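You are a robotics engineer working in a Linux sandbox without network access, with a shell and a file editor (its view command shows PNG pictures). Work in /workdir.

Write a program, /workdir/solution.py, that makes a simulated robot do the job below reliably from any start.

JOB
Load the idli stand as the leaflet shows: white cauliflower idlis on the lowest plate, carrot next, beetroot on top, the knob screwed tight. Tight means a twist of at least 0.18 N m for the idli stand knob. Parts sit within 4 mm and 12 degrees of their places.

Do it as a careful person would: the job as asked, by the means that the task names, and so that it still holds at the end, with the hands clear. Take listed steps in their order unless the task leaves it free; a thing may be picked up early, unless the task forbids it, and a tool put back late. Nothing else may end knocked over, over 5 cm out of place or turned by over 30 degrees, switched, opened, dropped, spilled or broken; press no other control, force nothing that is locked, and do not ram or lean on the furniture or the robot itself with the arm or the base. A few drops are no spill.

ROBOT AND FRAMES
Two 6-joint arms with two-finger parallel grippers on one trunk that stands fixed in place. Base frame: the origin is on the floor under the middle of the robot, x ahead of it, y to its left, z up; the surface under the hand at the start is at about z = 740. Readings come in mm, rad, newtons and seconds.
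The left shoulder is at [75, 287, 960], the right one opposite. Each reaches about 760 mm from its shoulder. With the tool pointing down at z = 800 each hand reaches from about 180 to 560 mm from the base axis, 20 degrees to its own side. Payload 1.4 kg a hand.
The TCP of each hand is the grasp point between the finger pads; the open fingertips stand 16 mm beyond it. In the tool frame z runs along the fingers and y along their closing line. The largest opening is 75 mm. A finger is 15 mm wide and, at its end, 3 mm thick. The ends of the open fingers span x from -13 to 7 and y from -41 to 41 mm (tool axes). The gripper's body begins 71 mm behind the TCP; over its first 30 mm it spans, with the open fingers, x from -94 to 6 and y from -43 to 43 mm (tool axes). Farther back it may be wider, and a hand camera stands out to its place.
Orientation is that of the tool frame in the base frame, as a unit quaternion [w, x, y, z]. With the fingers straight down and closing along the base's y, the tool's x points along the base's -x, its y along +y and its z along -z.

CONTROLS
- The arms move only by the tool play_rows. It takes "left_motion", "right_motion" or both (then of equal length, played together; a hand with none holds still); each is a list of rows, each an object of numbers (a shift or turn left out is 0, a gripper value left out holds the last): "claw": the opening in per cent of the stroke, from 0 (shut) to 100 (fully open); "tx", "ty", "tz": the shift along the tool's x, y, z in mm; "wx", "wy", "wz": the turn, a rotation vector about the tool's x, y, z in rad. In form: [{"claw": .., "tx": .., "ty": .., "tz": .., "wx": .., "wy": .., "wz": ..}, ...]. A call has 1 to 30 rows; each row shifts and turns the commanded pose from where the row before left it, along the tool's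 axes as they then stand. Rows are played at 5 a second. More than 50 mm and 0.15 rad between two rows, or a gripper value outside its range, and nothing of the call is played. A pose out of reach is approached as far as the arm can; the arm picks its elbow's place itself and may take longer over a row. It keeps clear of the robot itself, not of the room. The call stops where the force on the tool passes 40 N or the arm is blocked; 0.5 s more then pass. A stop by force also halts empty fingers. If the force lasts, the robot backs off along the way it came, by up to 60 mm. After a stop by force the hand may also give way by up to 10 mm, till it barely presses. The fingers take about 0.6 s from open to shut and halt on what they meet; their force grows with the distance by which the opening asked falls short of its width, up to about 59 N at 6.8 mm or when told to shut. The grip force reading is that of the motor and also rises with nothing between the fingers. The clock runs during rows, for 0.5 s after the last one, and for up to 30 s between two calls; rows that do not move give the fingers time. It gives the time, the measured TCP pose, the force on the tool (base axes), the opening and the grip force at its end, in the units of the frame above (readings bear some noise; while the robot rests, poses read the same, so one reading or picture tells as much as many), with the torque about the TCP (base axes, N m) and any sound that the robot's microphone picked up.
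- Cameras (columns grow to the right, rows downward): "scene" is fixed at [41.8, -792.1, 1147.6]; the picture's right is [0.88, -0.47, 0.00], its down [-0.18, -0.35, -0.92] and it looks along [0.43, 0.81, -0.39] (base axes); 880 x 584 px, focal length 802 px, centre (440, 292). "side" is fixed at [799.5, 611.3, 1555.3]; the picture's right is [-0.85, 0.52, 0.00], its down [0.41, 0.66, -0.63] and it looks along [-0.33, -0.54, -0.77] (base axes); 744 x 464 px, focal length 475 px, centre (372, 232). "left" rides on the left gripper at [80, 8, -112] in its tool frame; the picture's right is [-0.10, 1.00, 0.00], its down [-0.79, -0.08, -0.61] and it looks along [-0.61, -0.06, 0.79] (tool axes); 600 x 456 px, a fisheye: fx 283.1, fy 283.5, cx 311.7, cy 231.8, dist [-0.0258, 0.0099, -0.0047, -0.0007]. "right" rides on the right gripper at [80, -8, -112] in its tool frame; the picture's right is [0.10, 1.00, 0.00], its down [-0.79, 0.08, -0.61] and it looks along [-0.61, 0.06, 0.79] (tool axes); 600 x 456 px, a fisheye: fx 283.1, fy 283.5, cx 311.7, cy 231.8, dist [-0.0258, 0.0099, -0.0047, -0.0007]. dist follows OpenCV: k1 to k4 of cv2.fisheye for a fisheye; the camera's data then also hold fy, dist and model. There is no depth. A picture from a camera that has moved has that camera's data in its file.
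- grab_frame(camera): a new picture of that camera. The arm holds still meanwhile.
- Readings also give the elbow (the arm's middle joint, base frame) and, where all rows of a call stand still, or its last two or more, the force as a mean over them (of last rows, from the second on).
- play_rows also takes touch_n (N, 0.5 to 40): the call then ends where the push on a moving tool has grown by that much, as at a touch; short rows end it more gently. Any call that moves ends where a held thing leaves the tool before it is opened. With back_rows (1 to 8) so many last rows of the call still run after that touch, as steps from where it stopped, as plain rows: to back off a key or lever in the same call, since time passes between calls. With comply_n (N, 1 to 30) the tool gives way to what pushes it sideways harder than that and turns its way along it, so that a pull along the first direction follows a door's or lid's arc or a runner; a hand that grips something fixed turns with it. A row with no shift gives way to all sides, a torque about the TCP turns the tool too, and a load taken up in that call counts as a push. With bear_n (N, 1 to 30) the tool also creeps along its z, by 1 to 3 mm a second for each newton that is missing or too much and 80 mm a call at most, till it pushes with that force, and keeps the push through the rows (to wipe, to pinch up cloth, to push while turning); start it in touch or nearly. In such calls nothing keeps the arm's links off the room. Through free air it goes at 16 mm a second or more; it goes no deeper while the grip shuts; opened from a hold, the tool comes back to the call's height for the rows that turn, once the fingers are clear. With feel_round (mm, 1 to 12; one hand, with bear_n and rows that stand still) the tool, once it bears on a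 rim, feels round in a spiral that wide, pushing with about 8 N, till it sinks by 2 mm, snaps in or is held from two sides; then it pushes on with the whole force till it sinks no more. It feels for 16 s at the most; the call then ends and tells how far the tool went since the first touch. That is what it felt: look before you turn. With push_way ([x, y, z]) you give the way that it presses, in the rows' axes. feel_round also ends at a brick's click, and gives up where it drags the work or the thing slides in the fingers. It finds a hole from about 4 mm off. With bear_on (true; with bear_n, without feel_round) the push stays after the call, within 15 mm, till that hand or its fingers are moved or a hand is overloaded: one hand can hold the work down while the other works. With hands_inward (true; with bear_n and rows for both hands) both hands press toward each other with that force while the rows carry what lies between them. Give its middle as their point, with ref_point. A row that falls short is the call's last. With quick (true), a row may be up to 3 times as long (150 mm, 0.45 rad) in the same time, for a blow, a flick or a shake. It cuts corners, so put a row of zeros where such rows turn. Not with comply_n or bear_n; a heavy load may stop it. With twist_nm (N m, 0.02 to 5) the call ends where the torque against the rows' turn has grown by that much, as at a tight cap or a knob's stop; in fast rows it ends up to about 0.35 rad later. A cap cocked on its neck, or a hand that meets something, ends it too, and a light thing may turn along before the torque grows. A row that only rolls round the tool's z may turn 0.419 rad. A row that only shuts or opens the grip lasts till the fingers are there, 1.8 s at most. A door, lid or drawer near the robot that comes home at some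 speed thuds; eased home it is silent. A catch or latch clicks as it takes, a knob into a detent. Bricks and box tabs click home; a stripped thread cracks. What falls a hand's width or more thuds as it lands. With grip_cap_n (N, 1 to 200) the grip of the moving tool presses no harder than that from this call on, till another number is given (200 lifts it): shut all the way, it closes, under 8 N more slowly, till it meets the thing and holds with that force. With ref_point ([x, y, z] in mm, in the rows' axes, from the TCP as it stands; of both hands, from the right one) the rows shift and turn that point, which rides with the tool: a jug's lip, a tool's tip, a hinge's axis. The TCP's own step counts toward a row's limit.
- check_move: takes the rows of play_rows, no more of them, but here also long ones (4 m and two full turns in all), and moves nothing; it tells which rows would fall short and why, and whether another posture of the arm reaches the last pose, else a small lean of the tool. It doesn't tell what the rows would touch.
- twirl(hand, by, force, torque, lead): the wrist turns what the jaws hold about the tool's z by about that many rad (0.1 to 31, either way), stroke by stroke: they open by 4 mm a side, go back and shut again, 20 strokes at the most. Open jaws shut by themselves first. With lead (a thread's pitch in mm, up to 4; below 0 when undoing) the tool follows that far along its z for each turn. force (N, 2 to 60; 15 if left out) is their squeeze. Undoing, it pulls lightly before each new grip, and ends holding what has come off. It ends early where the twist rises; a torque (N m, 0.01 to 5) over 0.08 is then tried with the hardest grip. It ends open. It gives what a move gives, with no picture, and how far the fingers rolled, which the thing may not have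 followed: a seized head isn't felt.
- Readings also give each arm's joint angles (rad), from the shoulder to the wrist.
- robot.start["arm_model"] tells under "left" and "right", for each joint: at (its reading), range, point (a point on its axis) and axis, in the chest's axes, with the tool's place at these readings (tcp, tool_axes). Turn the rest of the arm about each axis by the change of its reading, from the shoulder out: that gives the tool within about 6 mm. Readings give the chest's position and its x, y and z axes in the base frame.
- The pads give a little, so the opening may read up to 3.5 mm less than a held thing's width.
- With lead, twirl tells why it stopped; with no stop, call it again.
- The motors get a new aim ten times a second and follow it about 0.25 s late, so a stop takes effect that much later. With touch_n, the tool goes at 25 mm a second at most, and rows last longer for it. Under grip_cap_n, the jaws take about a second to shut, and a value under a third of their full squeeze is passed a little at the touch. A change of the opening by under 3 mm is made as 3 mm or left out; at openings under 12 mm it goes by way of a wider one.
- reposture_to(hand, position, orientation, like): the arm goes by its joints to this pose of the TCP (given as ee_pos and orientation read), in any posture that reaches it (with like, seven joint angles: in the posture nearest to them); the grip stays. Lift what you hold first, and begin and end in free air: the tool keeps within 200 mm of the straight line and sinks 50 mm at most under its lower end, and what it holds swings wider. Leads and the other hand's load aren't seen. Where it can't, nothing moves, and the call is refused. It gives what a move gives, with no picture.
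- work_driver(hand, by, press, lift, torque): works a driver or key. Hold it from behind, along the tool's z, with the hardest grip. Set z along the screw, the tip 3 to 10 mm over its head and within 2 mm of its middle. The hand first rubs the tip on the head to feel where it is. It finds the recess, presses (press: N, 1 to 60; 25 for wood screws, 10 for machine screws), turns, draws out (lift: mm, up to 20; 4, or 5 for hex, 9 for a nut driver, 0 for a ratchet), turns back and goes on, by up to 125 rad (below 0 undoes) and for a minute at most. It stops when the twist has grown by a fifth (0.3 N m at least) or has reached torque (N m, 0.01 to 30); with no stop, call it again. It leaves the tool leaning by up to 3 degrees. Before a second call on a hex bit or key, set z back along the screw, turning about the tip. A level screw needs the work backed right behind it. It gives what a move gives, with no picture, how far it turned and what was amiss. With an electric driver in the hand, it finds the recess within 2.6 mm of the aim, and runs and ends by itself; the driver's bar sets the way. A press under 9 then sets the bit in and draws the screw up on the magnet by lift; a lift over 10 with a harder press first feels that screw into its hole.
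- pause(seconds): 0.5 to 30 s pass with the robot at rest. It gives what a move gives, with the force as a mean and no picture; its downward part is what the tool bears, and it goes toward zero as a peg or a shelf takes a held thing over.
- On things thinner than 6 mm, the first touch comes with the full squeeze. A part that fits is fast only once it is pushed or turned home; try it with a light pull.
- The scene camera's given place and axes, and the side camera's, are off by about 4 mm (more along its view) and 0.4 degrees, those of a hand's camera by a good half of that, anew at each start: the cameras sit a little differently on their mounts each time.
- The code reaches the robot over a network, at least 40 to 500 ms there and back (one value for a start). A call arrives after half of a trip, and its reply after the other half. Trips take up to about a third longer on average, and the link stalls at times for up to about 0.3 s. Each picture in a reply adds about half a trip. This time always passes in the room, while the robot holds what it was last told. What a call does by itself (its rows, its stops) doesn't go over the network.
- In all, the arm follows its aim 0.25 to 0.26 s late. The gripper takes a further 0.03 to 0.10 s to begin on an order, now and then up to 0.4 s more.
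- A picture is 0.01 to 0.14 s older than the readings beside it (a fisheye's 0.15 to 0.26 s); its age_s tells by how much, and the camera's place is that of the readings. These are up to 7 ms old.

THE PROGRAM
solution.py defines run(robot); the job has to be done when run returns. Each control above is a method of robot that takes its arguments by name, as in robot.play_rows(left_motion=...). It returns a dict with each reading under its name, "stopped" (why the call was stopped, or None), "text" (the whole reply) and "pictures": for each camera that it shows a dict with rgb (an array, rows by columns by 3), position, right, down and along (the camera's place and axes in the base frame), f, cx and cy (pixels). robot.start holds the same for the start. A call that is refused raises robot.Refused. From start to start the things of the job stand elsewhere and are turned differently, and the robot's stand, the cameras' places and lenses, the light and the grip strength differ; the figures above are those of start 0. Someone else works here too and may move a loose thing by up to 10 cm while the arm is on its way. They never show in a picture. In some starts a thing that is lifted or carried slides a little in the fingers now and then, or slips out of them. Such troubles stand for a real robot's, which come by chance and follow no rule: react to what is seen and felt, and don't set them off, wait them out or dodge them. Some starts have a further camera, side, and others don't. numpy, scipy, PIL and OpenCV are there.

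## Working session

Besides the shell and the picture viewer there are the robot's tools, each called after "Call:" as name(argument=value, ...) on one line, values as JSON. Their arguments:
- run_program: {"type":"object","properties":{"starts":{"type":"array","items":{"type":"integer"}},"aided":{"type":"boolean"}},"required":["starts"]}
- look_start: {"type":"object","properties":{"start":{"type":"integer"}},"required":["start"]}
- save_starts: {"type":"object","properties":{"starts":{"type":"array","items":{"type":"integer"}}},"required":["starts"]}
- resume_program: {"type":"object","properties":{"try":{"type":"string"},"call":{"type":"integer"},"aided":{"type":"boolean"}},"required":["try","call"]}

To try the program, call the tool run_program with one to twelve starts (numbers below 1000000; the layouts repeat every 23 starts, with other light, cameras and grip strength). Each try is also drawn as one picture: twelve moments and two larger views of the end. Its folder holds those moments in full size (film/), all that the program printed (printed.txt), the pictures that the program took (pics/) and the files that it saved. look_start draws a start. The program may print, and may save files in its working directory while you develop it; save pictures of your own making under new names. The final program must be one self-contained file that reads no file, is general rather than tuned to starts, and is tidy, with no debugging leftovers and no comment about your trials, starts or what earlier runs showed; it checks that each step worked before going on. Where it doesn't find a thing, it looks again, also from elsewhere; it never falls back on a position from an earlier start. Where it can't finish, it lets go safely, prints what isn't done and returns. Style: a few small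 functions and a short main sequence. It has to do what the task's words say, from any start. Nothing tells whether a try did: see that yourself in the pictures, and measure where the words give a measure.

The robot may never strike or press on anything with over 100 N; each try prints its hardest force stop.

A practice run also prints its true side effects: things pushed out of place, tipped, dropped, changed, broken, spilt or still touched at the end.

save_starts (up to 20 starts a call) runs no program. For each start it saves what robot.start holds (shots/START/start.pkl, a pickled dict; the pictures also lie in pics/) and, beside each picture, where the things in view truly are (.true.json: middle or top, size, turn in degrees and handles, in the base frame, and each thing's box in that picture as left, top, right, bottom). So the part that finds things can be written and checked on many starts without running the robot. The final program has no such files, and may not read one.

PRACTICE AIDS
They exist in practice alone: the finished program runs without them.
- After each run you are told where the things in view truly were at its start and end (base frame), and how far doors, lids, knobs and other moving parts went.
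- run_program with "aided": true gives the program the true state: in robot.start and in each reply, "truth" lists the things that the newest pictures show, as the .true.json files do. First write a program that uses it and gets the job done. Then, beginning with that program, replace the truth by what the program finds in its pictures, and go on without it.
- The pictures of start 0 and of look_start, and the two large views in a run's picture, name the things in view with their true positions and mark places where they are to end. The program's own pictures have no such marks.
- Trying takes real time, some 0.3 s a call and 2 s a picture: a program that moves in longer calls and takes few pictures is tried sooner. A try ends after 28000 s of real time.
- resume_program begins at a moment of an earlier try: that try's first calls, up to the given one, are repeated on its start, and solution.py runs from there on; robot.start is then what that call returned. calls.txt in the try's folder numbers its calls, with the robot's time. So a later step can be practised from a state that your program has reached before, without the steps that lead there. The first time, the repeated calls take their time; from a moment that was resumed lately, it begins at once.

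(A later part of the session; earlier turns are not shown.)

```bash
cd /workdir && ls && ls src dev tmp | head -150 && wc -l src/*.py
```

```text
dev
pics
runs
shots
solution.py
src
start0
tmp
dev:
__pycache__
an1.py
an2.py
an3.py
ba1.py
ba2.py
build.py
core.py
dev.py
fake.py
geo.py
kin.py
lg.sh
lib0.py
plot.py
pnp0.py
pp.py
replay.py
sheet.py
show.py
t_cal.py
t_ekf.py
t_kin.py
t_vis.py
vis.py

src:
a_head.py
b_kin.py
c_view.py
d_map.py
e_arm.py
f_plan.py
f_seek.py
g_hold.py
h_job.py

tmp:
a.png
b.png
ba.py
ba2.py
ba3.py
ba4.py
ba_a.pkl
ba_b.pkl
ba_lin.pkl
calls.py
core_v1.py
crop.py
cuperr.py
dbg.py
dump.py
edit.py
feas.py
hovers.pkl
hovers.py
knobset.pkl
knobset.py
laid.py
leaf.png
maperr.py
maps.py
o1
o1.txt
o2
o2.txt
relook.py
s1.py
s2.py
s3.py
scenes.png
slips.py
sol009.py
sol010.py
sol011.py
src_v1
src_v2
src_v3
src_v3b
t.py
t_crop.py
t_cup.py
t_cup2.py
t_held.py
t_hov.py
t_knob.py
t_lie.py
t_lie2.py
views0.pkl
wrist.py
   45 src/a_head.py
  104 src/b_kin.py
  276 src/c_view.py
  217 src/d_map.py
  170 src/e_arm.py
  105 src/f_plan.py
   56 src/f_seek.py
  275 src/g_hold.py
  249 src/h_job.py
 1497 total
```

```bash
cd /workdir && cat src/a_head.py src/b_kin.py src/c_view.py
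```

```text
"""Load the idli stand: spacers, plates and idlis in the leaflet's order, then the knob.

Lengths are in mm and angles in rad. The motors' readings are several degrees off, so all planning
is done in a map that the hand cameras build together with an estimate of each arm's errors.
"""
from collections import Counter, namedtuple
from contextlib import suppress
from functools import partial
from itertools import chain, product

import cv2
import numpy as np
from scipy import ndimage
from scipy.linalg import block_diag
from scipy.spatial import cKDTree
from scipy.spatial.transform import Rotation

TABLE = 740.0
UP = np.array([0.0, 0.0, 1.0])
DEG = np.pi / 180
QUARTER = np.pi / 2

# The parts in the leaflet's order. An idli goes by its colour.
COLOURS = ('white', 'carrot', 'beetroot')
PARTS = ['foot', *(name for colour in COLOURS for name in ['spacer', 'plate'] + 4 * [colour]), 'spacer', 'knob']

# Outline of each kind of thing on the table: radius, height, half thickness (0 for a flat ring).
SHAPES = {'plate': (81.2, 754.0, 0), 'foot': (61.2, 742.5, 0), 'idli': (26.4, 757.4, 13.6),
          'knob': (16.2, 765.0, 6.0), 'spacer': (11.3, 755.0, 0),
          'fallen knob': (25.0, 758.5, 0), 'fallen spacer': (13.5, 755.0, 0)}
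TOPS = {'plate': 768.0, 'foot': 752.0, 'idli': 771.0, 'knob': 772.0, 'spacer': 756.0,
        'fallen knob': 775.0, 'fallen spacer': 762.0}
FALLEN = {'fallen knob': 'knob', 'fallen spacer': 'spacer'}  # parts that lie on their sides
ROD_TOP, FIRST_SEAT, KNOB_HEIGHT = 911.0, 750.0, 924.0
STACKED = {'spacer': 16.0, 'plate': 28.0, 'knob': 38.0}  # how much higher a part makes the stack


class Trouble(Exception):
    """A step did not work, but may be tried again."""


class Stuck(Exception):
    """The job cannot be finished."""


# ---------------------------------------------------------------- geometry of the arms

LOW = np.array([-2.583, -1.536, 0.55, -1.536, 0.035, -2.059])
HIGH = np.array([3.019, 2.059, 3.054, 1.536, 3.107, 2.059])
UPPER_ARM, FOREARM, FOREARM_BEND, WRIST, HAND = 264.0, 252.25, 0.2402, 74.0, np.array([44.0, 0, 166.3])


def rot(axis, angle):
    """Turn about the x, y or z axis (0, 1, 2)."""
    i, j, R = (axis + 1) % 3, (axis + 2) % 3, np.eye(3)
    R[i, i] = R[j, j] = np.cos(angle)
    R[j, i] = np.sin(angle)
    R[i, j] = -R[j, i]
    return R


def turn(vector):
    return cv2.Rodrigues(np.array(vector, float))[0]


def turn_of(R):
    return Rotation.from_matrix(R).as_rotvec()


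def wrap(angle, period=2 * np.pi):
    return (angle + period / 2) % period - period / 2


def ring(n):
    angles = np.arange(n) * 2 * np.pi / n
    return np.c_[np.cos(angles), np.sin(angles), np.zeros(n)]


def grid(spans, counts):
    """All points of an even grid around zero."""
    lines = [np.linspace(-span, span, n) for span, n in zip(spans, counts)]
    return np.stack(np.meshgrid(*lines), -1).reshape(-1, len(lines))


def apart(a, b):
    """Distance on the table."""
    return np.hypot(a[0] - b[0], a[1] - b[1])


def bearing(a, b):
    """Direction on the table from a to b."""
    return np.arctan2(b[1] - a[1], b[0] - a[0])


def tool(heading, lean=0.0):
    """Fingers down, the camera's side toward heading and raised by lean."""
    return rot(2, heading) @ rot(1, -lean) @ np.diag([1.0, -1.0, -1.0])


def shoulder(side):
    return np.array([60.0, 300.0 * side, 960.0])


def forward(side, q):
    """The tool's place and axes, and the places of the joints between shoulder and hand."""
    R = rot(2, -side * q[0])
    joints = [shoulder(side) + 20 * R[:, 0]]
    for pitch, length in zip(np.cumsum(q[1:4]) - [0, FOREARM_BEND, 0], (UPPER_ARM, FOREARM, WRIST)):
        joints.append(joints[-1] + length * (R @ [np.sin(pitch), 0, np.cos(pitch)]))
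    R = R @ rot(1, q[1:4].sum()) @ rot(0, -side * (q[4] - np.pi / 2)) @ rot(2, -side * q[5])
    return joints[-1] + R @ HAND, R, joints


def inverse(side, p, R):
    """Joint angles for a pose of the tool; the elbow is stretched where it is too far."""
    w = p - R @ HAND - shoulder(side)
    azimuth = np.arctan2(w[1], w[0])
    M = rot(2, -azimuth) @ R
    pitch, yaw = np.arctan2(M[0, 2], M[2, 2]) % (2 * np.pi), -np.arcsin(np.clip(M[1, 2], -1, 1))
    N = (rot(1, pitch) @ rot(0, yaw)).T @ M
    r, h = np.hypot(w[0], w[1]) - 20 - WRIST * np.sin(pitch), w[2] - WRIST * np.cos(pitch)
    bend = np.arccos(np.clip((r * r + h * h - UPPER_ARM ** 2 - FOREARM ** 2) / (2 * UPPER_ARM * FOREARM), -1, 1))
    lift = np.arctan2(r, h) - np.arctan2(FOREARM * np.sin(bend), UPPER_ARM + FOREARM * np.cos(bend))
    elbow = bend + FOREARM_BEND
    return np.array([-side * azimuth, lift, elbow, pitch - lift - elbow, np.pi / 2 - side * yaw,
                     -side * np.arctan2(N[1, 0], N[0, 0])])


def leeway(q):
    """How far the joints are from their limits."""
    return min((q - LOW).min(), (HIGH - q).min())


def limited(q):
    """The nearest angles that the joints can take."""
    return np.clip(q, LOW + 0.02, HIGH - 0.02)


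def weight_torques(side, q, load):
    """Rough torque (N m) of the arm's own weight and a load (N) on its four middle joints."""
    p, R, joints = forward(side, q)
    masses = [(1.3, (joints[0] + joints[1]) / 2), (1.0, (joints[1] + joints[2]) / 2), (0.6, joints[3]),
              (0.7, p - R @ [44, 0, 110]), (load / 9.8, p)]
    swung = rot(2, -side * q[0])
    axes = [swung[:, 1]] * 3 + [-side * (swung @ rot(1, q[1:4].sum()))[:, 0]]
    moments = [sum(m * (c - joint) for m, c in masses[i:]) for i, joint in enumerate(joints)]
    return np.array([9.8e-3 * (m[0] * a[1] - m[1] * a[0]) for m, a in zip(moments, axes)])


# ---------------------------------------------------------------- pictures

# For each kind, the band of radii that is not green and the band around it that is, in shares of its radius.
BANDS = {'plate': (0.5, 0.92, 1.06, 1.25), 'foot': (0.4, 0.9, 1.08, 1.3), 'idli': (0, 0.8, 1.2, 1.5),
         'knob': (0, 0.8, 1.3, 1.7), 'spacer': (0.55, 0.95, 1.3, 1.9),
         'fallen knob': (0, 0.55, 0.9, 1.2), 'fallen spacer': (0, 0.6, 1.1, 1.6)}
# The steam holes of a plate whose square hole lies along the axes, and its cups.
DOTS = np.concatenate([np.array([[56, 0, 1], [65.6, 6.8, 1], [65.6, -6.8, 1], [73.6, 0, 1], [72.2, 14, 1],
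                                 [72.2, -14, 1]]) @ rot(2, k * np.pi / 2) for k in range(4)])
CUPS = 48.5 * ring(8)[1::2] + 4 * UP


def island(mask, width):
    """The largest part of a mask that is at least that wide and does not reach its border."""
    wide = cv2.morphologyEx(np.uint8(mask), cv2.MORPH_OPEN, cv2.getStructuringElement(cv2.MORPH_ELLIPSE, (width, width)))
    labels = ndimage.label(np.pad(wide, 1, constant_values=1))[0][1:-1, 1:-1]
    return labels == 2 + np.bincount(labels.ravel(), minlength=3)[2:].argmax()


class Sighting:
    """A thing as fitted in one picture: quality is the share of its outline that fits, seen the share in view."""

    def __init__(self, kind, c, cov, quality=1.0, seen=1.0, axes=None):
        self.name, self.kind, self.c, self.cov = kind, kind, c, cov + 0.2 ** 2 * np.eye(3)
        self.quality, self.seen, self.axes = quality, seen, axes


class View:
    """A hand camera's picture, with the camera's place t and axes R in the map."""

    def __init__(self, picture, mount, gap, load):
        self.lens, (self.t, self.R) = picture, mount
        self.rgb = cv2.GaussianBlur(picture['rgb'].astype(np.float32), (0, 0), 0.6)
        self.beside_fingers = self.free = self.beside_gripper(gap)
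        if load is not None:
            self.free = cv2.fillConvexPoly(self.free.copy(), cv2.convexHull(np.int32(self.project(load))), 0)
        red, green, blue = cv2.split(self.rgb)
        other = (2 * red + blue) / 3
        ratio = (cv2.GaussianBlur(other, (0, 0), 0.7) + 2) / (cv2.GaussianBlur(green, (0, 0), 0.7) + 2)
        table = (self.beside_fingers > 0) & (ratio < 0.92) & (ratio > 0.6) & (blue > 0.62 * green) & (green > 45) & (red < green)
        usual, self.level = (np.median(ratio[table]), np.median(green[table])) if table.sum() > 200 else (0.8, 150)
        self.hue = ratio / usual - 1
        self.tint = (other - usual * green) / self.level
        self.grey = green / self.level
        dark = np.clip((0.45 - self.grey) / 0.1, 0, 1) * (self.hue > -0.08)
        self.solid = np.maximum(np.clip((self.hue - 0.04) / 0.08, 0, 1), dark).astype(np.float32)
        self.black = self.solid * np.clip((0.8 - self.grey) / 0.2, 0, 1)
        self.spots = cKDTree(np.r_[self.dark_spots(), [[-99, -99]]])

    def project(self, points):
        X, lens = (np.asarray(points) - self.t) @ self.R, self.lens
        r = np.hypot(X[..., 0], X[..., 1]) + 1e-9
        angle = np.minimum(np.arctan2(r, X[..., 2]), 1.5)
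        scale = angle * np.polyval([*lens['dist'][::-1], 1], angle * angle) / r
        return np.stack([lens['f'] * scale * X[..., 0] + lens['cx'], lens['fy'] * scale * X[..., 1] + lens['cy']], -1)

    @staticmethod
    def at(image, pixels):
        """The image's values at these pixels."""
        flat = np.asarray(pixels, np.float32).reshape(len(pixels), -1, 2)
        values = cv2.remap(image, flat[..., 0], flat[..., 1], cv2.INTER_LINEAR)
        return values.reshape(pixels.shape[:-1] + image.shape[2:])

    def beside_gripper(self, gap):
        """1 where the picture shows the room, 0 on the gripper and the lens's dark border."""
        mask = np.zeros(self.rgb.shape[:2], np.uint8)
        finger = np.array([[7, 0, 16], [7, 3, 16], [7, 7, -5], [7, 29, -48], [7, 29, -64], [-90, 20, -64],
                           [-90, -1, -64], [-5, 0, 16]]) + [0, gap / 2, 0]
        body = [[7, y, -56] for y in np.linspace(-44, 44, 5)] + [[7, 44, -200], [7, -44, -200]]
        for part in (finger, finger * [1, -1, 1], body):
            cv2.fillPoly(mask, [np.int32(self.project(part))], 1)
        rows, columns = np.indices(mask.shape)
        mask[np.hypot(columns - self.lens['cx'], rows - self.lens['cy']) > 1.04 * self.lens['f']] = 1
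        mask[[0, -1]] = mask[:, [0, -1]] = 1
        return 1 - cv2.dilate(mask, np.ones((7, 7), np.uint8)).astype(np.float32)

    def outline(self, kind, c):
        """Points on the outline that such a thing has with its middle at c."""
        radius, _, half = SHAPES[kind]
        circle = ring(96 if radius > 40 else 40)
        if kind != 'idli':  # a drum: its lower rim where the wall shows, else its upper one
            hidden = np.tanh(6 * (circle @ (c - self.t) + radius) / np.linalg.norm(c - self.t))
            return c + radius * circle + half * np.outer(hidden, UP)
        size = np.array([radius, radius, half])
        eye = (self.t - c) / size
        distance = np.linalg.norm(eye)
        eye = eye / distance
        across = np.cross(eye, [0.3, 0.9, 0])
        across /= np.linalg.norm(across)
        rim = circle @ np.array([across, np.cross(eye, across), eye])
        return c + size * (eye / distance + np.sqrt(max(1 - distance ** -2, 0.01)) * rim)

    @staticmethod
    def normals(pixels):
        """The outward directions of a closed line of pixels."""
        along = np.roll(pixels, -1, 0) - np.roll(pixels, 1, 0)
        normals = np.c_[along[:, 1], -along[:, 0]] / (np.linalg.norm(along, axis=1)[:, None] + 1e-9)
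        return normals * np.sign(np.sum(normals * (pixels - pixels.mean(0))))

    def edges(self, kind, c, reach):
        """Where the thing gives way to the ground near its expected outline: pixels, normals, found, in view."""
        pixels = self.project(self.outline(kind, c))
        normals, steps = self.normals(pixels), np.arange(-reach - 3, reach + 3.01, 0.5)
        rays = pixels[:, None] + steps[:, None] * normals[:, None]
        value, thing = (-self.grey, self.black) if kind == 'knob' else (self.tint, self.solid)
        value, ground, free = self.at(value, rays), 1 - self.at(thing, rays), self.at(self.free, rays) > 0.5
        drop = value[:, 4:-8] + value[:, 5:-7] - value[:, 7:-5] - value[:, 8:-4]
        i, k = np.arange(len(rays)), np.argmax(drop * (0.05 + ground[:, 12:]) * (1.05 - ground[:, 3:-9]), 1)
        for _ in range(2):
            k = np.clip(k, 1, drop.shape[1] - 2)
            k += np.argmax([drop[i, k - 1], drop[i, k], drop[i, k + 1]], 0) - 1
        k = np.clip(k, 1, drop.shape[1] - 2)
        before, peak, after = drop[i, k - 1], drop[i, k], drop[i, k + 1]
        offset = steps[k + 6] + 0.5 * np.clip(0.5 * (before - after) / np.minimum(before - 2 * peak + after, -1e-6), -1, 1)
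        seen = free[:, len(steps) // 2]
        found = seen & free[i, k + 6] & (ground[i, k + 12] > 0.4) & (peak > 0.03)
        return pixels + offset[:, None] * normals, normals, found, seen

    def fit(self, kind, guess, rough=6.0, slack=6.0):
        """Fit the outline from a guess that is about rough off on the table and slack in height."""
        c = np.array(guess, float)
        scale = self.lens['f'] / np.linalg.norm(c - self.t)
        for reach in (np.clip(round(rough * scale), 4, 16), 4, 3):
            pixels, normals, found, seen = self.edges(kind, c, reach)
            if found.mean() < 0.25:
                return None
            for tolerance in (reach / 2, reach / 4, 0.6, 0.6):
                errors = [np.sum((self.project(self.outline(kind, c + d)) - pixels) * normals, 1) for d in 0.1 * np.eye(4, 3)]
                error = errors.pop()
                J = 10 * (errors - error).T
                weights = found / (1 + (error / tolerance) ** 2) ** 2
                c -= np.linalg.solve(J.T @ (weights[:, None] * J) + np.diag([1e-3, 1e-3, slack ** -2]),
                                     J.T @ (weights * error) + UP * (c - guess) / slack ** 2)
            if np.linalg.norm(c - guess) > 3 * (rough + slack):
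                return None
        good = found & (abs(error) < 1 + 0.01 * SHAPES[kind][0] * scale)
        if good.mean() < 0.25:
            return None
        J = np.c_[J, np.ones(len(J))][good]
        cov = np.linalg.inv(J.T @ J * 100 / len(good) + np.diag([1e-4, 1e-4, 1e-4, 0.4 ** -2]))[:3, :3]
        return Sighting(kind, c, cov, good.sum() / max(seen.sum(), 1), seen.mean())

    def fallen(self, kind, guess):
        """A sighting of a knob or a spacer that lies on its side near the guess, or None."""
        cells = np.r_[guess[:2], 759] + grid([36, 36, 0], (73, 73, 1)).reshape(73, 73, 3)
        solid, black, grey, free = (self.at(m, self.project(cells)) for m in (self.solid, self.black, self.grey, self.free))
        head = island((black > 0.5) | (free < 0.5), 13)
        steel = island((solid - black > 0.5) | (free < 0.5), 7 if head.any() else 11)
        if kind == 'fallen knob' and 400 < head.sum() < 1100 and 50 < steel.sum() < 300:
            c, collar = cells[head].mean(0), cells[steel].mean(0)
            yaw, fits = bearing(collar, c), 15 < apart(collar, c) < 23
        elif kind == 'fallen spacer' and not head.any() and 160 < steel.sum() < 380:
            along_y, along_x = np.gradient(grey)
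            stripes = (along_x + 1j * along_y)[ndimage.binary_erosion(steel, iterations=3)] ** 2  # they run along its axis
            c, yaw = cells[steel].mean(0), np.angle(-stripes.sum()) / 2
            fits = abs(stripes.sum()) > 0.75 * abs(stripes).sum() and 13 < np.ptp(cells[steel] @ rot(2, yaw)[:, 0]) < 21
        else:
            return None
        c, around = np.r_[c[:2], SHAPES[kind][1]], self.project(c + 1.4 * SHAPES[kind][0] * ring(24))
        if fits and self.at(self.solid * self.free, around).mean() < 0.13 and apart(c, self.t) < self.t[2] - c[2]:
            return Sighting(kind, c, 4 * np.eye(3) + np.outer(c - self.t, c - self.t) / 100, axes=rot(2, yaw))
        return None

    def inside(self, image, c, radius):
        """The image's median over a level disc, or None where the disc is mostly hidden."""
        pixels = self.project(c + np.concatenate([radius * k * ring(12) for k in (0.3, 0.65, 1)]))
        free = self.at(self.free, pixels) > 0.5
        return np.median(self.at(image, pixels)[free], 0) if free.mean() > 0.5 else None

    def colour(self, c, radius=15):
        """'white', 'carrot', 'beetroot', 'dark' or 'green' around c; None where hidden."""
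        rgb = self.inside(self.rgb, c, radius)
        if rgb is None:
            return None
        red, green, blue = rgb / self.level
        if red > 1.5 * green and blue > 0.9 * green:
            return 'beetroot'
        if red > 1.15 * green and blue < 0.75 * green:
            return 'carrot'
        if self.inside(self.solid, c, radius) < 0.5:
            return 'green'
        return 'dark' if green < 0.6 else 'white'

    def guesses(self, searched, step=2.5):
        """Places where a disc stands out from the green, for each searched (kind, height)."""
        span = min(1.9 * (self.t[2] - TABLE), 480)
        line, height = np.arange(-span, span, step), 754.0
        cells = np.stack([*np.meshgrid(self.t[0] + line, self.t[1] + line), np.full((len(line),) * 2, height)], -1)
        pixels = self.project(cells)
        free = self.at(self.free, pixels)
        solid = self.at(self.solid, pixels) * free
        for kind, z in searched:
            bands, least = BANDS[kind], 0.3 if kind == 'spacer' else 0.5
            shrink = (self.t[2] - z) / (self.t[2] - height)
            if shrink < 0.35:
                continue
            radius = SHAPES[kind][0] / shrink / step
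            n = int(radius * bands[3]) + 1
            distance = np.hypot(*np.mgrid[-n:n + 1, -n:n + 1]) / radius
            discs = [np.float32((distance >= a) & (distance <= b)) for a, b in (bands[:2], bands[2:])]
            shown, filled = ([cv2.filter2D(m, -1, d / d.sum(), borderType=0) for d in discs] for m in (free, solid))
            score = (filled[0] / (shown[0] + 0.02) - filled[1] / (shown[1] + 0.02)) * (np.minimum(*shown) > 0.35)
            for c in cells[(score > least) & (score == ndimage.maximum_filter(score, int(1.2 * radius) | 1))]:
                yield kind, self.t + (c - self.t) * shrink

    def sightings(self, expected, searched, slack):
        """The things that show well, from the expected (kind, place) and from a search of the picture."""
        found = []
        for i, (kind, guess) in enumerate([*expected, *self.guesses(searched)]):
            radius, _, half = SHAPES[kind]
            if any(apart(guess, s.c) < SHAPES[s.kind][0] for s in found) or apart(guess, self.t) > 2.2 * (self.t[2] - guess[2]):
                continue
            s = self.fallen(kind, guess) if kind in FALLEN else self.fit(kind, guess, 4 + 0.08 * radius, slack)
            if s and (s.quality < 0.7 or s.seen < 0.5):
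                s = s if i < len(expected) and s.quality > 0.55 and s.seen > 0.3 and apart(s.c, guess) < 6 else None
            if kind == 'plate':
                s = self.level_plate(s.c if s else guess, 1.5 if s else 7.5) or s
            if s and abs(s.c[2] - guess[2]) < 2.5 * slack:
                colour = self.colour(s.c + 0.6 * half * UP, 0.6 * radius)
                if colour in {'idli': COLOURS, 'knob': ('dark', 'white')}.get(kind, [colour]):
                    s.name = colour if kind == 'idli' else kind
                    found.append(s)
        self.raw = found  #dev
        for s in found: s.t, s.R = self.t, self.R  #dev
        return found

    def locate(self, rims, span):
        """The level shift that puts these closed lines on the best edges, whatever is behind, and how good those are."""
        image = (np.log(self.rgb + 20) @ [[0, 0, 1.5], [1, 3, -1.5], [0, -3, 0]]).astype(np.float32)
        points, shift = np.concatenate(rims), np.zeros(3)
        normals = 1.2 * np.concatenate([self.normals(self.project(rim)) for rim in rims])
        for reach in (span, 0.7):
            shifts = shift + grid([reach, reach, 0], (25, 25, 1))
            pixels = self.project(points + shifts[:, None])
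            step = np.linalg.norm(self.at(image, pixels - normals) - self.at(image, pixels + normals), axis=-1)
            free = self.at(self.beside_fingers, pixels)
            score = (free * np.tanh(step / 0.25)).sum(1) / (free.sum(1) + 4)
            shift = shifts[score.argmax()]
        return shift, score.max()

    def dark_spots(self):
        """The middles of the small dark spots in the picture."""
        around = cv2.morphologyEx(self.grey, cv2.MORPH_CLOSE, cv2.getStructuringElement(cv2.MORPH_ELLIPSE, (13, 13)))
        depth = cv2.GaussianBlur(1 - self.grey / (around + 0.05), (0, 0), 1.2) * self.beside_fingers
        labels, _ = ndimage.label((depth > 0.17) & (depth > 0.6 * cv2.dilate(depth, np.ones((7, 7), np.uint8))))
        small = [i + 1 for i, box in enumerate(ndimage.find_objects(labels)) if max(labels[box].shape) < 13]
        return np.reshape(ndimage.center_of_mass(depth, labels, small), (-1, 2))[:, ::-1]

    def plate(self, c, axes, guesses, spread):
        """A sighting of a plate by its steam holes, or None.

        The guesses are shifts and turns from c and axes; spread tells how large these usually are."""
        def holes(x):
            turns = Rotation.from_rotvec(x[..., 3:]).as_matrix() @ axes
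            return self.project(c + x[..., None, :3] + DOTS @ turns.swapaxes(-1, -2))
        x = guesses[np.minimum(self.spots.query(holes(guesses), distance_upper_bound=6)[0], 6).sum(1).argmin()]
        for tolerance in (3, 3, 2, 2, 1.5, 1, 1):
            pixels = holes(x + np.r_[np.diag(spread) / 100, [np.zeros(6)]])
            errors, nearest = self.spots.query(pixels[-1])
            weights = np.repeat(1 / (1 + (errors / tolerance) ** 2) ** 2, 2)
            J = 100 * (pixels[:-1] - pixels[-1]).reshape(6, -1)
            cov = np.linalg.inv(J * weights @ J.T + 0.2 * np.eye(6))
            x = x + spread * (cov @ (J @ (weights * (self.spots.data[nearest] - pixels[-1]).ravel()) - 0.2 * x / spread))
        if (errors < 1.2).sum() >= 10:
            return Sighting('plate', c + x[:3], (cov * np.outer(spread, spread))[:3, :3], axes=turn(x[3:]) @ axes)
        return None

    def level_plate(self, c, span):
        """A sighting of a level plate within span of c, however it is turned; None where its holes do not show."""
        if np.linalg.norm(c - self.t) > 320 or self.inside(self.grey, c, 60) is None:
            return None
        count = round(span / 1.5) + 1
        return self.plate(c, np.eye(3), grid([span, span, 0, 0, 0, QUARTER / 2], (count, count, 1, 1, 1, 41)),
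                          np.array([6, 6, 6, 0.01, 0.01, 1]))
```

```bash
cd /workdir && cat src/d_map.py src/e_arm.py
```

```text
# ---------------------------------------------------------------- the map and the arms' errors

# An arm's errors: joint offsets, what is left of them near the present posture, bending under
# weight, shift and tilt of its mount, and shift and turn of its camera.
OFFSET, LOCAL, BENDING, SHIFT, TILT, CAMERA_SHIFT, CAMERA_TURN = map(
    slice, (0, 6, 12, 16, 19, 21, 24), (6, 12, 16, 19, 21, 24, 27))
USUAL_ERRORS = np.r_[0, 0.008, np.zeros(10), 0.0008, 0.0005, 0.008, 0.012, 0, 0, -3, 0, -0.018, 0, 0, -2, np.zeros(3)]
ERROR_SPREAD = np.r_[0.008, 0.01, 0.01, 0.055, 0.04, 0.055, 0.002, 0.0015, 0.0015, 0.004, 0.004, 0.005,
                     0.0006, 0.0012, 0.004, 0.01, 14, 7, 5, 0.005, 0.008, 2.5, 2.5, 3, 0.004, 0.004, 0.002]
ERRORS = len(USUAL_ERRORS)
CELL = 4.0
CELLS = np.stack(np.meshgrid(np.arange(140, 760, CELL), np.arange(-640, 640, CELL), [TABLE], indexing='ij'), -1)[:, :, 0]
OUTWARD = np.array([[1, 0, 0], [0, 1, 0], [0, -1, 0]])  # ahead, left and right


class Thing:
    """A thing in the map."""

    def __init__(self, world, name):
        self.world, self.name, self.kind = world, name, 'idli' if name in COLOURS else name
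        self.slot = np.arange(len(world.x), len(world.x) + 3)
        self.sightings, self.last_seen, self.yaw, self.failed_headings = 0, -1, None, []

    @property
    def c(self):
        return self.world.x[self.slot]

    @property
    def in_view(self):
        """Whether the newest picture shows it."""
        return self.last_seen == self.world.looks

    def yaw_after(self, start, end):
        """Its yaw once a hand that took it at one heading has turned to another."""
        return end if self.yaw is None else self.yaw + end - start

    def doubt(self, heading):
        """Note that it could not be taken at this heading, so that it is looked at again."""
        self.sightings = min(self.sightings - 1, 2)
        self.failed_headings.append(heading)

    def note(self, sighting, counts):
        self.sightings, self.last_seen = self.sightings + counts, self.world.looks
        if sighting.axes is not None:
            yaw = np.arctan2(sighting.axes[1, 0], sighting.axes[0, 0])
            self.yaw = yaw if self.yaw is None or self.kind in FALLEN else self.yaw + wrap(yaw - self.yaw, QUARTER)


class World:
    """A Kalman filter over both arms' errors and the places of the things."""

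    def __init__(self):
        self.x, self.P = np.tile(USUAL_ERRORS, 2), np.diag(np.tile(ERROR_SPREAD, 2) ** 2)
        self.things, self.looks, self.todo = [], 0, [*PARTS, 'tightening']
        self.bare = np.zeros(CELLS.shape[:2])  # where the table showed
        self.extent = np.array([620.0, 400, 400])  # how far outward nothing stands but the job's things
        self.site = self.stand = None  # the stand's place of work; once it is there, its foot or top plate
        self.seat, self.filled = FIRST_SEAT, []  # the top of the stack on the rod; the top plate's cups in use

    def loose(self, *names):
        """The well-seen things with these names that lie on the table, the nearest to the site first."""
        things = [t for t in self.things if t.name in names and t.sightings > 1 and t is not self.stand]
        return things if self.site is None else sorted(things, key=lambda t: apart(t.c, self.site))

    def missing(self):
        """The names of the parts that are still needed and not in the map."""
        lost = [self.stand.name] if self.stand and self.stand not in self.things else []
        found = [FALLEN.get(t.name, t.name) for t in self.loose(*PARTS, *FALLEN)]
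        return Counter(n for n in self.todo if n in PARTS) - Counter(found) + Counter(lost)

    def cup(self, index):
        """The middle of an idli that sits in this cup of the top plate."""
        return self.stand.c + rot(2, self.stand.yaw) @ CUPS[index]

    def add(self, name, c, spread=(60, 60, 0.5)):
        thing = Thing(self, name)
        self.x, self.P = np.r_[self.x, c], np.pad(self.P, (0, 3))
        self.P[thing.slot, thing.slot] = np.square(spread)
        self.things.append(thing)
        return thing

    def loosen(self, thing, spread):
        """Allow for the thing having been nudged."""
        self.P[thing.slot[:2], thing.slot[:2]] += spread ** 2

    def fade(self, slot, keep, spread):
        """Forget part of what is known about these states."""
        self.x[slot] *= keep
        self.P[slot] *= keep
        self.P[:, slot] *= keep
        self.P[slot, slot] += (1 - keep ** 2) * spread ** 2

    def compare(self, pairs, arm, view, sway, blur):
        """For (thing, sighting) pairs: how they differ, how that depends on the state, and its noise."""
        H, noise = np.zeros((3 * len(pairs), len(self.x))), np.zeros((3 * len(pairs),) * 2)
        for i, (thing, s) in enumerate(pairs):
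            rows = slice(3 * i, 3 * i + 3)
            H[rows, arm.slot] = -sway[:3] - np.cross(sway[3:].T, s.c - view.t).T
            H[rows, thing.slot] = np.eye(3)
            noise[rows, rows] = s.cov * blur ** 2
        return np.ravel([s.c - thing.c for thing, s in pairs]), H, noise

    def correct(self, difference, H, noise):
        gain = np.linalg.solve(H @ self.P @ H.T + noise, H @ self.P).T
        self.x = self.x + gain @ difference
        self.P = self.P - gain @ H @ self.P
        self.P = (self.P + self.P.T) / 2

    def pair_up(self, sightings, reach):
        """Pair sightings with known things within reach, by the shift on which most of them agree."""
        near = [(t, s) for s in sightings for t in self.things if t.name == s.name and np.linalg.norm(t.c - s.c) < reach]
        offsets = np.reshape([(s.c - t.c)[:2] for t, s in near], (-1, 2))
        gaps = np.linalg.norm(offsets - np.r_[[[0, 0]], offsets][:, None], axis=2)
        gaps = gaps[np.argmax((gaps < 18).sum(1) + 2 * (np.arange(len(gaps)) == 0))]
        pairs = {}
        for i in gaps.argsort():
            thing, s = near[i]
            if gaps[i] < 40 and thing not in pairs and s not in pairs.values():
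                pairs[thing] = s
        return list(pairs.items())

    def agreeing(self, pairs, compare):
        """The pairs without those that disagree with the others or with what is known."""
        pairs = list(pairs)
        while pairs:
            difference, H, noise = compare(pairs)
            W = np.linalg.inv(H @ self.P @ H.T + noise)
            pulls = (W @ difference).reshape(-1, 3)
            misfits = [p @ np.linalg.solve(W[3 * i:3 * i + 3, 3 * i:3 * i + 3], p) for i, p in enumerate(pulls)]
            if max(misfits) < 25:
                break
            pairs.pop(np.argmax(misfits))
        return pairs

    def find(self, arm, view, sway):
        """The sightings in a picture, and the (kind, height) that it was searched for."""
        lift = sway[2] + np.cross(sway[3:].T, 150 * view.R[:, 2])[:, 2]
        slack = 4 + 2 * np.sqrt(lift @ self.P[np.ix_(arm.slot, arm.slot)] @ lift)
        searched = [(kind, SHAPES[kind][1]) for kind in SHAPES if kind not in FALLEN or FALLEN[kind] in self.missing()]
        if self.stand and self.stand.kind == 'plate':
            searched.insert(0, ('plate', self.stand.c[2]))
        expected = sorted(((t.kind, t.c) for t in self.things), key=lambda e: (-SHAPES[e[0]][0], -e[1][2]))
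        return [s for s in view.sightings(expected, searched, slack) if distances(s.c).min() < CELL], searched

    def take_in(self, arm, view, blur):
        """Correct the map by a picture; with a blur above 1 only roughly."""
        view.t, view.R, sway = arm.camera()
        sightings, searched = self.find(arm, view, sway)
        compare = partial(self.compare, arm=arm, view=view, sway=sway, blur=blur)
        pairs = self.pair_up(sightings, 35 if blur == 1 else 110)
        if 2 * len(self.agreeing(pairs, compare)) < sum(apart(t.c, s.c) < 15 for t, s in pairs):
            self.P[arm.slot, arm.slot] += (0.2 * ERROR_SPREAD) ** 2  # it is the arm that is off, not the things
            dev.log('   doubt arm', [s.c - t.c for t, s in pairs])  #dev
        unmoved, owners = dict(self.agreeing(pairs, compare)), {s: t for t, s in pairs}
        for s in sightings:
            if s.quality > 0.8 and s.seen > 0.6 and owners.get(s) not in unmoved:
                if s in owners:
                    self.loosen(owners[s], 30)
                    dev.log('   nudged', s.name, s.c - owners[s].c)  #dev
                else:
                    heights = [SHAPES[s.kind][1], *(z for kind, z in searched if kind == s.kind)]
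                    height = min(heights, key=lambda z: abs(z - s.c[2]))
                    pairs.append((self.add(s.name, [*s.c[:2], height]), s))
        pairs = self.agreeing(pairs, compare)
        if pairs:
            self.correct(*compare(pairs))
        for thing, s in pairs:
            thing.note(s, blur == 1)
            if thing.sightings > 2:
                self.extent = np.maximum(self.extent, OUTWARD @ thing.c + SHAPES[thing.kind][0] + [25, 90, 90])
        view.t, view.R, _ = arm.camera()
        self.prune(view)
        view.pairs = pairs  #dev

    def prune(self, view):
        """Forget things where the picture shows bare green or another thing."""
        shown = [t for t in self.things if t.in_view]
        for thing in self.things[:]:
            radius = SHAPES[thing.kind][0]
            if thing not in shown:
                replaced = any(apart(t.c, thing.c) < 0.7 * (radius + SHAPES[t.kind][0]) for t in shown)
                cover = view.inside(view.solid, thing.c, 0.8 * radius)
                gone = cover is not None and cover < 0.1 and apart(thing.c, view.t) < view.t[2] - TABLE
                if replaced or gone:
                    self.things.remove(thing)
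                    dev.log('   pruned', thing.name, thing.c, thing.sightings, replaced)  #dev
        if self.stand and self.stand not in self.things:
            self.follow_stand()

    def follow_stand(self):
        """If the stand shows elsewhere, take that for its place."""
        for thing in self.things:
            if thing.name == self.stand.name and abs(thing.c[2] - self.stand.c[2]) < 12:
                thing.yaw = self.stand.yaw if thing.yaw is None else thing.yaw
                self.stand = thing

    def note_table(self, view):
        """Count for each cell of the table how often it showed as bare table top."""
        pixels = view.project(CELLS)
        near = np.linalg.norm(CELLS - view.t, axis=-1) < 2.2 * (view.t[2] - TABLE)
        green = (abs(view.at(view.hue, pixels) + 0.02) < 0.08) & (view.at(view.grey, pixels) > 0.45)
        self.bare += near & green & (view.at(view.free, pixels) > 0.5)

    def room(self):
        """For each cell, how far the bare table reaches around it, with the loose steel parts taken away."""
        bare = self.bare > 0
        for thing in self.things:
            if thing.kind != 'idli':
                bare |= distances(thing.c) < SHAPES[thing.kind][0] + 8
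        return CELL * ndimage.distance_transform_edt(np.pad(ndimage.median_filter(bare, 3), 1))[1:-1, 1:-1]


def distances(c):
    """From each cell of the table to c."""
    return np.hypot(CELLS[..., 0] - c[0], CELLS[..., 1] - c[1])


# ---------------------------------------------------------------- moving an arm

FRICTION = np.array([0.003, 0.012, 0.008, 0.008, 0.008, 0.0065])  # how far each joint trails its aim
PLAY = np.array([0.0027, 0, 0, 0, 0.001, 0.0012])  # of the gears that no weight holds to one side
STIFFNESS = 1000 * np.array([80, 80, 80, 10, 10, 10])  # N mm per rad
PAD = np.array([0.0, 0.0, 9.0])  # where the fingers hold things, in the tool's axes


class Arm:
    """One arm. Poses are those of its pads in the map; q is what the motors read, aim what they are told."""

    def __init__(self, robot, name, world):
        self.robot, self.name, self.world = robot, name, world
        self.side = 1 if name == 'left' else -1
        self.slot = np.arange(ERRORS) + (ERRORS if name == 'right' else 0)
        self.q = self.aim = self.q_looked = np.delete(robot.start[name + '_joint angles'], 2)
        self.play, self.friction, self.weight, self.held = np.zeros(6), FRICTION, 0.0, None
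        self.note(robot.start)
        p, R, _ = forward(self.side, self.q)
        camera = robot.start['pictures'][name]
        axes = Rotation.from_matrix(np.transpose([camera[k] for k in ('right', 'down', 'along')])).as_matrix()
        self.mount = R.T @ (camera['position'] - p) - PAD, R.T @ axes

    def pass_through(self, q):
        self.q, self.play = q, np.clip(self.play + q - self.q, -PLAY, PLAY)

    def note(self, reply):
        """Take over the readings of a reply."""
        self.pass_through(np.delete(reply[self.name + '_joint angles'], 2))
        self.gap, self.twist = reply[self.name + '_finger_gap'], reply[self.name + '_wrist_torque'][2]
        self.reply = reply  #dev

    def pose(self, q=None, errors=None):
        """Where the pads truly are, and the tool's axes, when the motors read q."""
        e = self.world.x[self.slot] if errors is None else errors
        q = self.q if q is None else q
        true = q + e[OFFSET] + e[LOCAL] - np.clip(self.play + q - self.q, -PLAY, PLAY)
        true[1:5] += e[BENDING] * weight_torques(self.side, q, self.weight)
        p, R, _ = forward(self.side, true)
        tilt, base = turn([*e[TILT], 0]), shoulder(self.side)
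        return base + e[SHIFT] + tilt @ (p + R @ PAD - base), tilt @ R

    def solve(self, p, R):
        """What the motors have to read for this pose."""
        e, base = self.world.x[self.slot], shoulder(self.side)
        tilt = turn([*e[TILT], 0])
        q = inverse(self.side, base + (p - R @ PAD - base - e[SHIFT]) @ tilt, tilt.T @ R) - e[OFFSET] - e[LOCAL]
        q[1:5] -= e[BENDING] * weight_torques(self.side, q, self.weight)
        return q + np.clip(self.play + 5 * (q - self.q + self.play), -PLAY, PLAY)

    def levers(self, q):
        """How the tool moves with each joint: a row a joint."""
        return np.array([forward(self.side, q + d)[0] - forward(self.side, q - d)[0] for d in np.eye(6) / 200]) * 100

    def sag(self, q):
        """How far the aim has to lead for the soft joints to bear the load."""
        return self.weight * self.levers(q)[:, 2] / STIFFNESS

    def camera_on_hand(self, e):
        return self.mount[0] + e[CAMERA_SHIFT], turn(e[CAMERA_TURN]) @ self.mount[1]

    def camera(self):
        """The camera's place and axes, and how both sway with each of the arm's errors."""
        def place(e):
            (p, R), (t, S) = self.pose(errors=e), self.camera_on_hand(e)
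            return p + R @ t, R @ S
        errors = self.world.x[self.slot]
        t, R = place(errors)
        sway = [np.r_[u - t, turn_of(S @ R.T)] for u, S in map(place, errors + np.diag(ERROR_SPREAD / 100))]
        return t, R, np.array(sway).T * 100 / ERROR_SPREAD

    def look(self):
        """Take a picture and correct the map by it."""
        world, picture = self.world, self.robot.grab_frame(camera=self.name)['pictures'][self.name]
        world.fade(self.slot[LOCAL], 0.9 * np.exp(-np.linalg.norm(self.q - self.q_looked)), ERROR_SPREAD[LOCAL])
        self.q_looked, world.looks = self.q, world.looks + 1
        t, R = self.camera_on_hand(world.x[self.slot])
        view = View(picture, (t + PAD, R), self.gap, self.held.hull() + PAD if self.held else None)
        doubt = np.sqrt(np.diag(world.P)[self.slot[OFFSET]]).max()
        for blur in (10, 4, 1) if doubt > 0.015 else (1,):
            world.take_in(self, view, blur)
        world.note_table(view)
        if self.held:
            self.held.measure(view, *self.pose())
        dev.looked(self, view)  #dev
        return view

    def jump(self, q):
        """Go to these readings by the joints, which also makes the aim known again."""
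        p, R, _ = forward(self.side, q)
        orientation = np.roll(Rotation.from_matrix(R).as_quat(), 1).tolist()
        try:
            self.note(self.robot.reposture_to(hand=self.name, position=p.tolist(), orientation=orientation))
            self.aim = q
        except self.robot.Refused:
            self.aim = self.q

    def play_rows(self, aims, claw=None, **options):
        """Send the motors through these aims, a row for each."""
        for start in range(0, len(aims), 30):
            rows, (p, R, _) = [], forward(self.side, self.aim)
            for aim in aims[start:start + 30]:
                next_p, next_R, _ = forward(self.side, aim)
                step = np.r_[R.T @ (next_p - p), turn_of(R.T @ next_R)]
                rows.append(dict(zip(('tx', 'ty', 'tz', 'wx', 'wy', 'wz'), step.tolist())))
                p, R = next_p, next_R
            if claw is not None:
                rows[0]['claw'] = claw
            reply = self.robot.play_rows(**{self.name + '_motion': rows}, **options)
            if len(rows) > 6 and not reply['stopped']:
                for passed in aims[start:start + len(rows) - 3]:
                    self.pass_through(passed + np.clip(self.q - passed, -FRICTION, FRICTION))
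            self.aim = aim
            self.note(reply)
            self.check(reply['stopped'])

    def check(self, stopped):
        """Raise Trouble if a move was stopped or the load is gone."""
        if stopped:
            self.jump(self.q)
        if self.held and self.gap < self.held.width - 4:
            load, self.held, self.weight = self.held, None, 0.0
            raise Trouble(f'the {load.kind} slipped out of the fingers')
        if stopped:
            raise Trouble(stopped)

    def follow(self, path, step=40.0):
        """Go through these readings in rows no longer than step, leading each joint by its friction."""
        aims, q, aim = [], self.q, self.aim
        lead = np.clip(self.aim - self.q - self.sag(self.q), -2.5 * self.friction, 2.5 * self.friction)
        for goal in path:
            way, far = np.sign(goal - q), abs(goal - q)
            needed = way * np.where(far > 0.015, self.friction, np.maximum(self.friction, way * lead))
            lead = np.where(far > 0.001, needed, np.clip(lead, -0.7 * self.friction, 0.7 * self.friction))
            change = np.clip(goal + lead + self.sag(goal), LOW, HIGH) - aim
            poses = [forward(self.side, aim + k * change) for k in np.linspace(0, 1, 5)]
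            size = max(max(np.linalg.norm(b[0] - a[0]) / step, np.linalg.norm(turn_of(a[1].T @ b[1])) / 0.135)
                       for a, b in zip(poses, poses[1:]))
            aims += [aim + k * change for k in np.linspace(0, 1, int(4 * size) + 2)[1:]]
            q, aim = goal, aim + change
        self.play_rows(aims + aims[-1:])
        trailing = np.clip(way * (aim - self.q - self.sag(self.q)), 0.4 * FRICTION, 2 * FRICTION)
        self.friction = self.friction + 0.2 * (far > 0.04) * (trailing - self.friction)

    def line(self, p, R):
        """Move straight to p, slowing down toward it."""
        way = p - self.pose()[0]
        path = [self.solve(p - share ** 2 * way, R) for share in np.linspace(1, 0, 5 + int(np.linalg.norm(way) / 25))[1:]]
        if min(map(leeway, path)) < -0.02:
            raise Trouble('a pose is out of reach')
        self.follow(path, 38)

    def settle(self, p, R, within=1.2, height=1.8):
        """Nudge the tool until it is at the pose; the last bit with the wrist, which moves most finely."""
        for _ in range(6):
            at, axes = self.pose()
            dev.log('   settle', at - p, turn_of(axes @ R.T) / DEG)  #dev
            if abs(at[2] - p[2]) > height or apart(at, p) > 3 + within or np.linalg.norm(turn_of(axes.T @ R)) > 0.02:
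                self.follow([self.solve(p, R)])
            elif apart(at, p) > within:
                nudge = np.linalg.solve(self.levers(self.q)[3:5, :2].T, (p - at)[:2])
                self.follow([self.q + np.r_[0, 0, 0, nudge, 0]])
            else:
                return

    def grip(self, opening, **options):
        """Open or shut the fingers to this width."""
        self.play_rows([self.aim], claw=float(np.clip(opening / 0.75, 0, 100)), **options)
```

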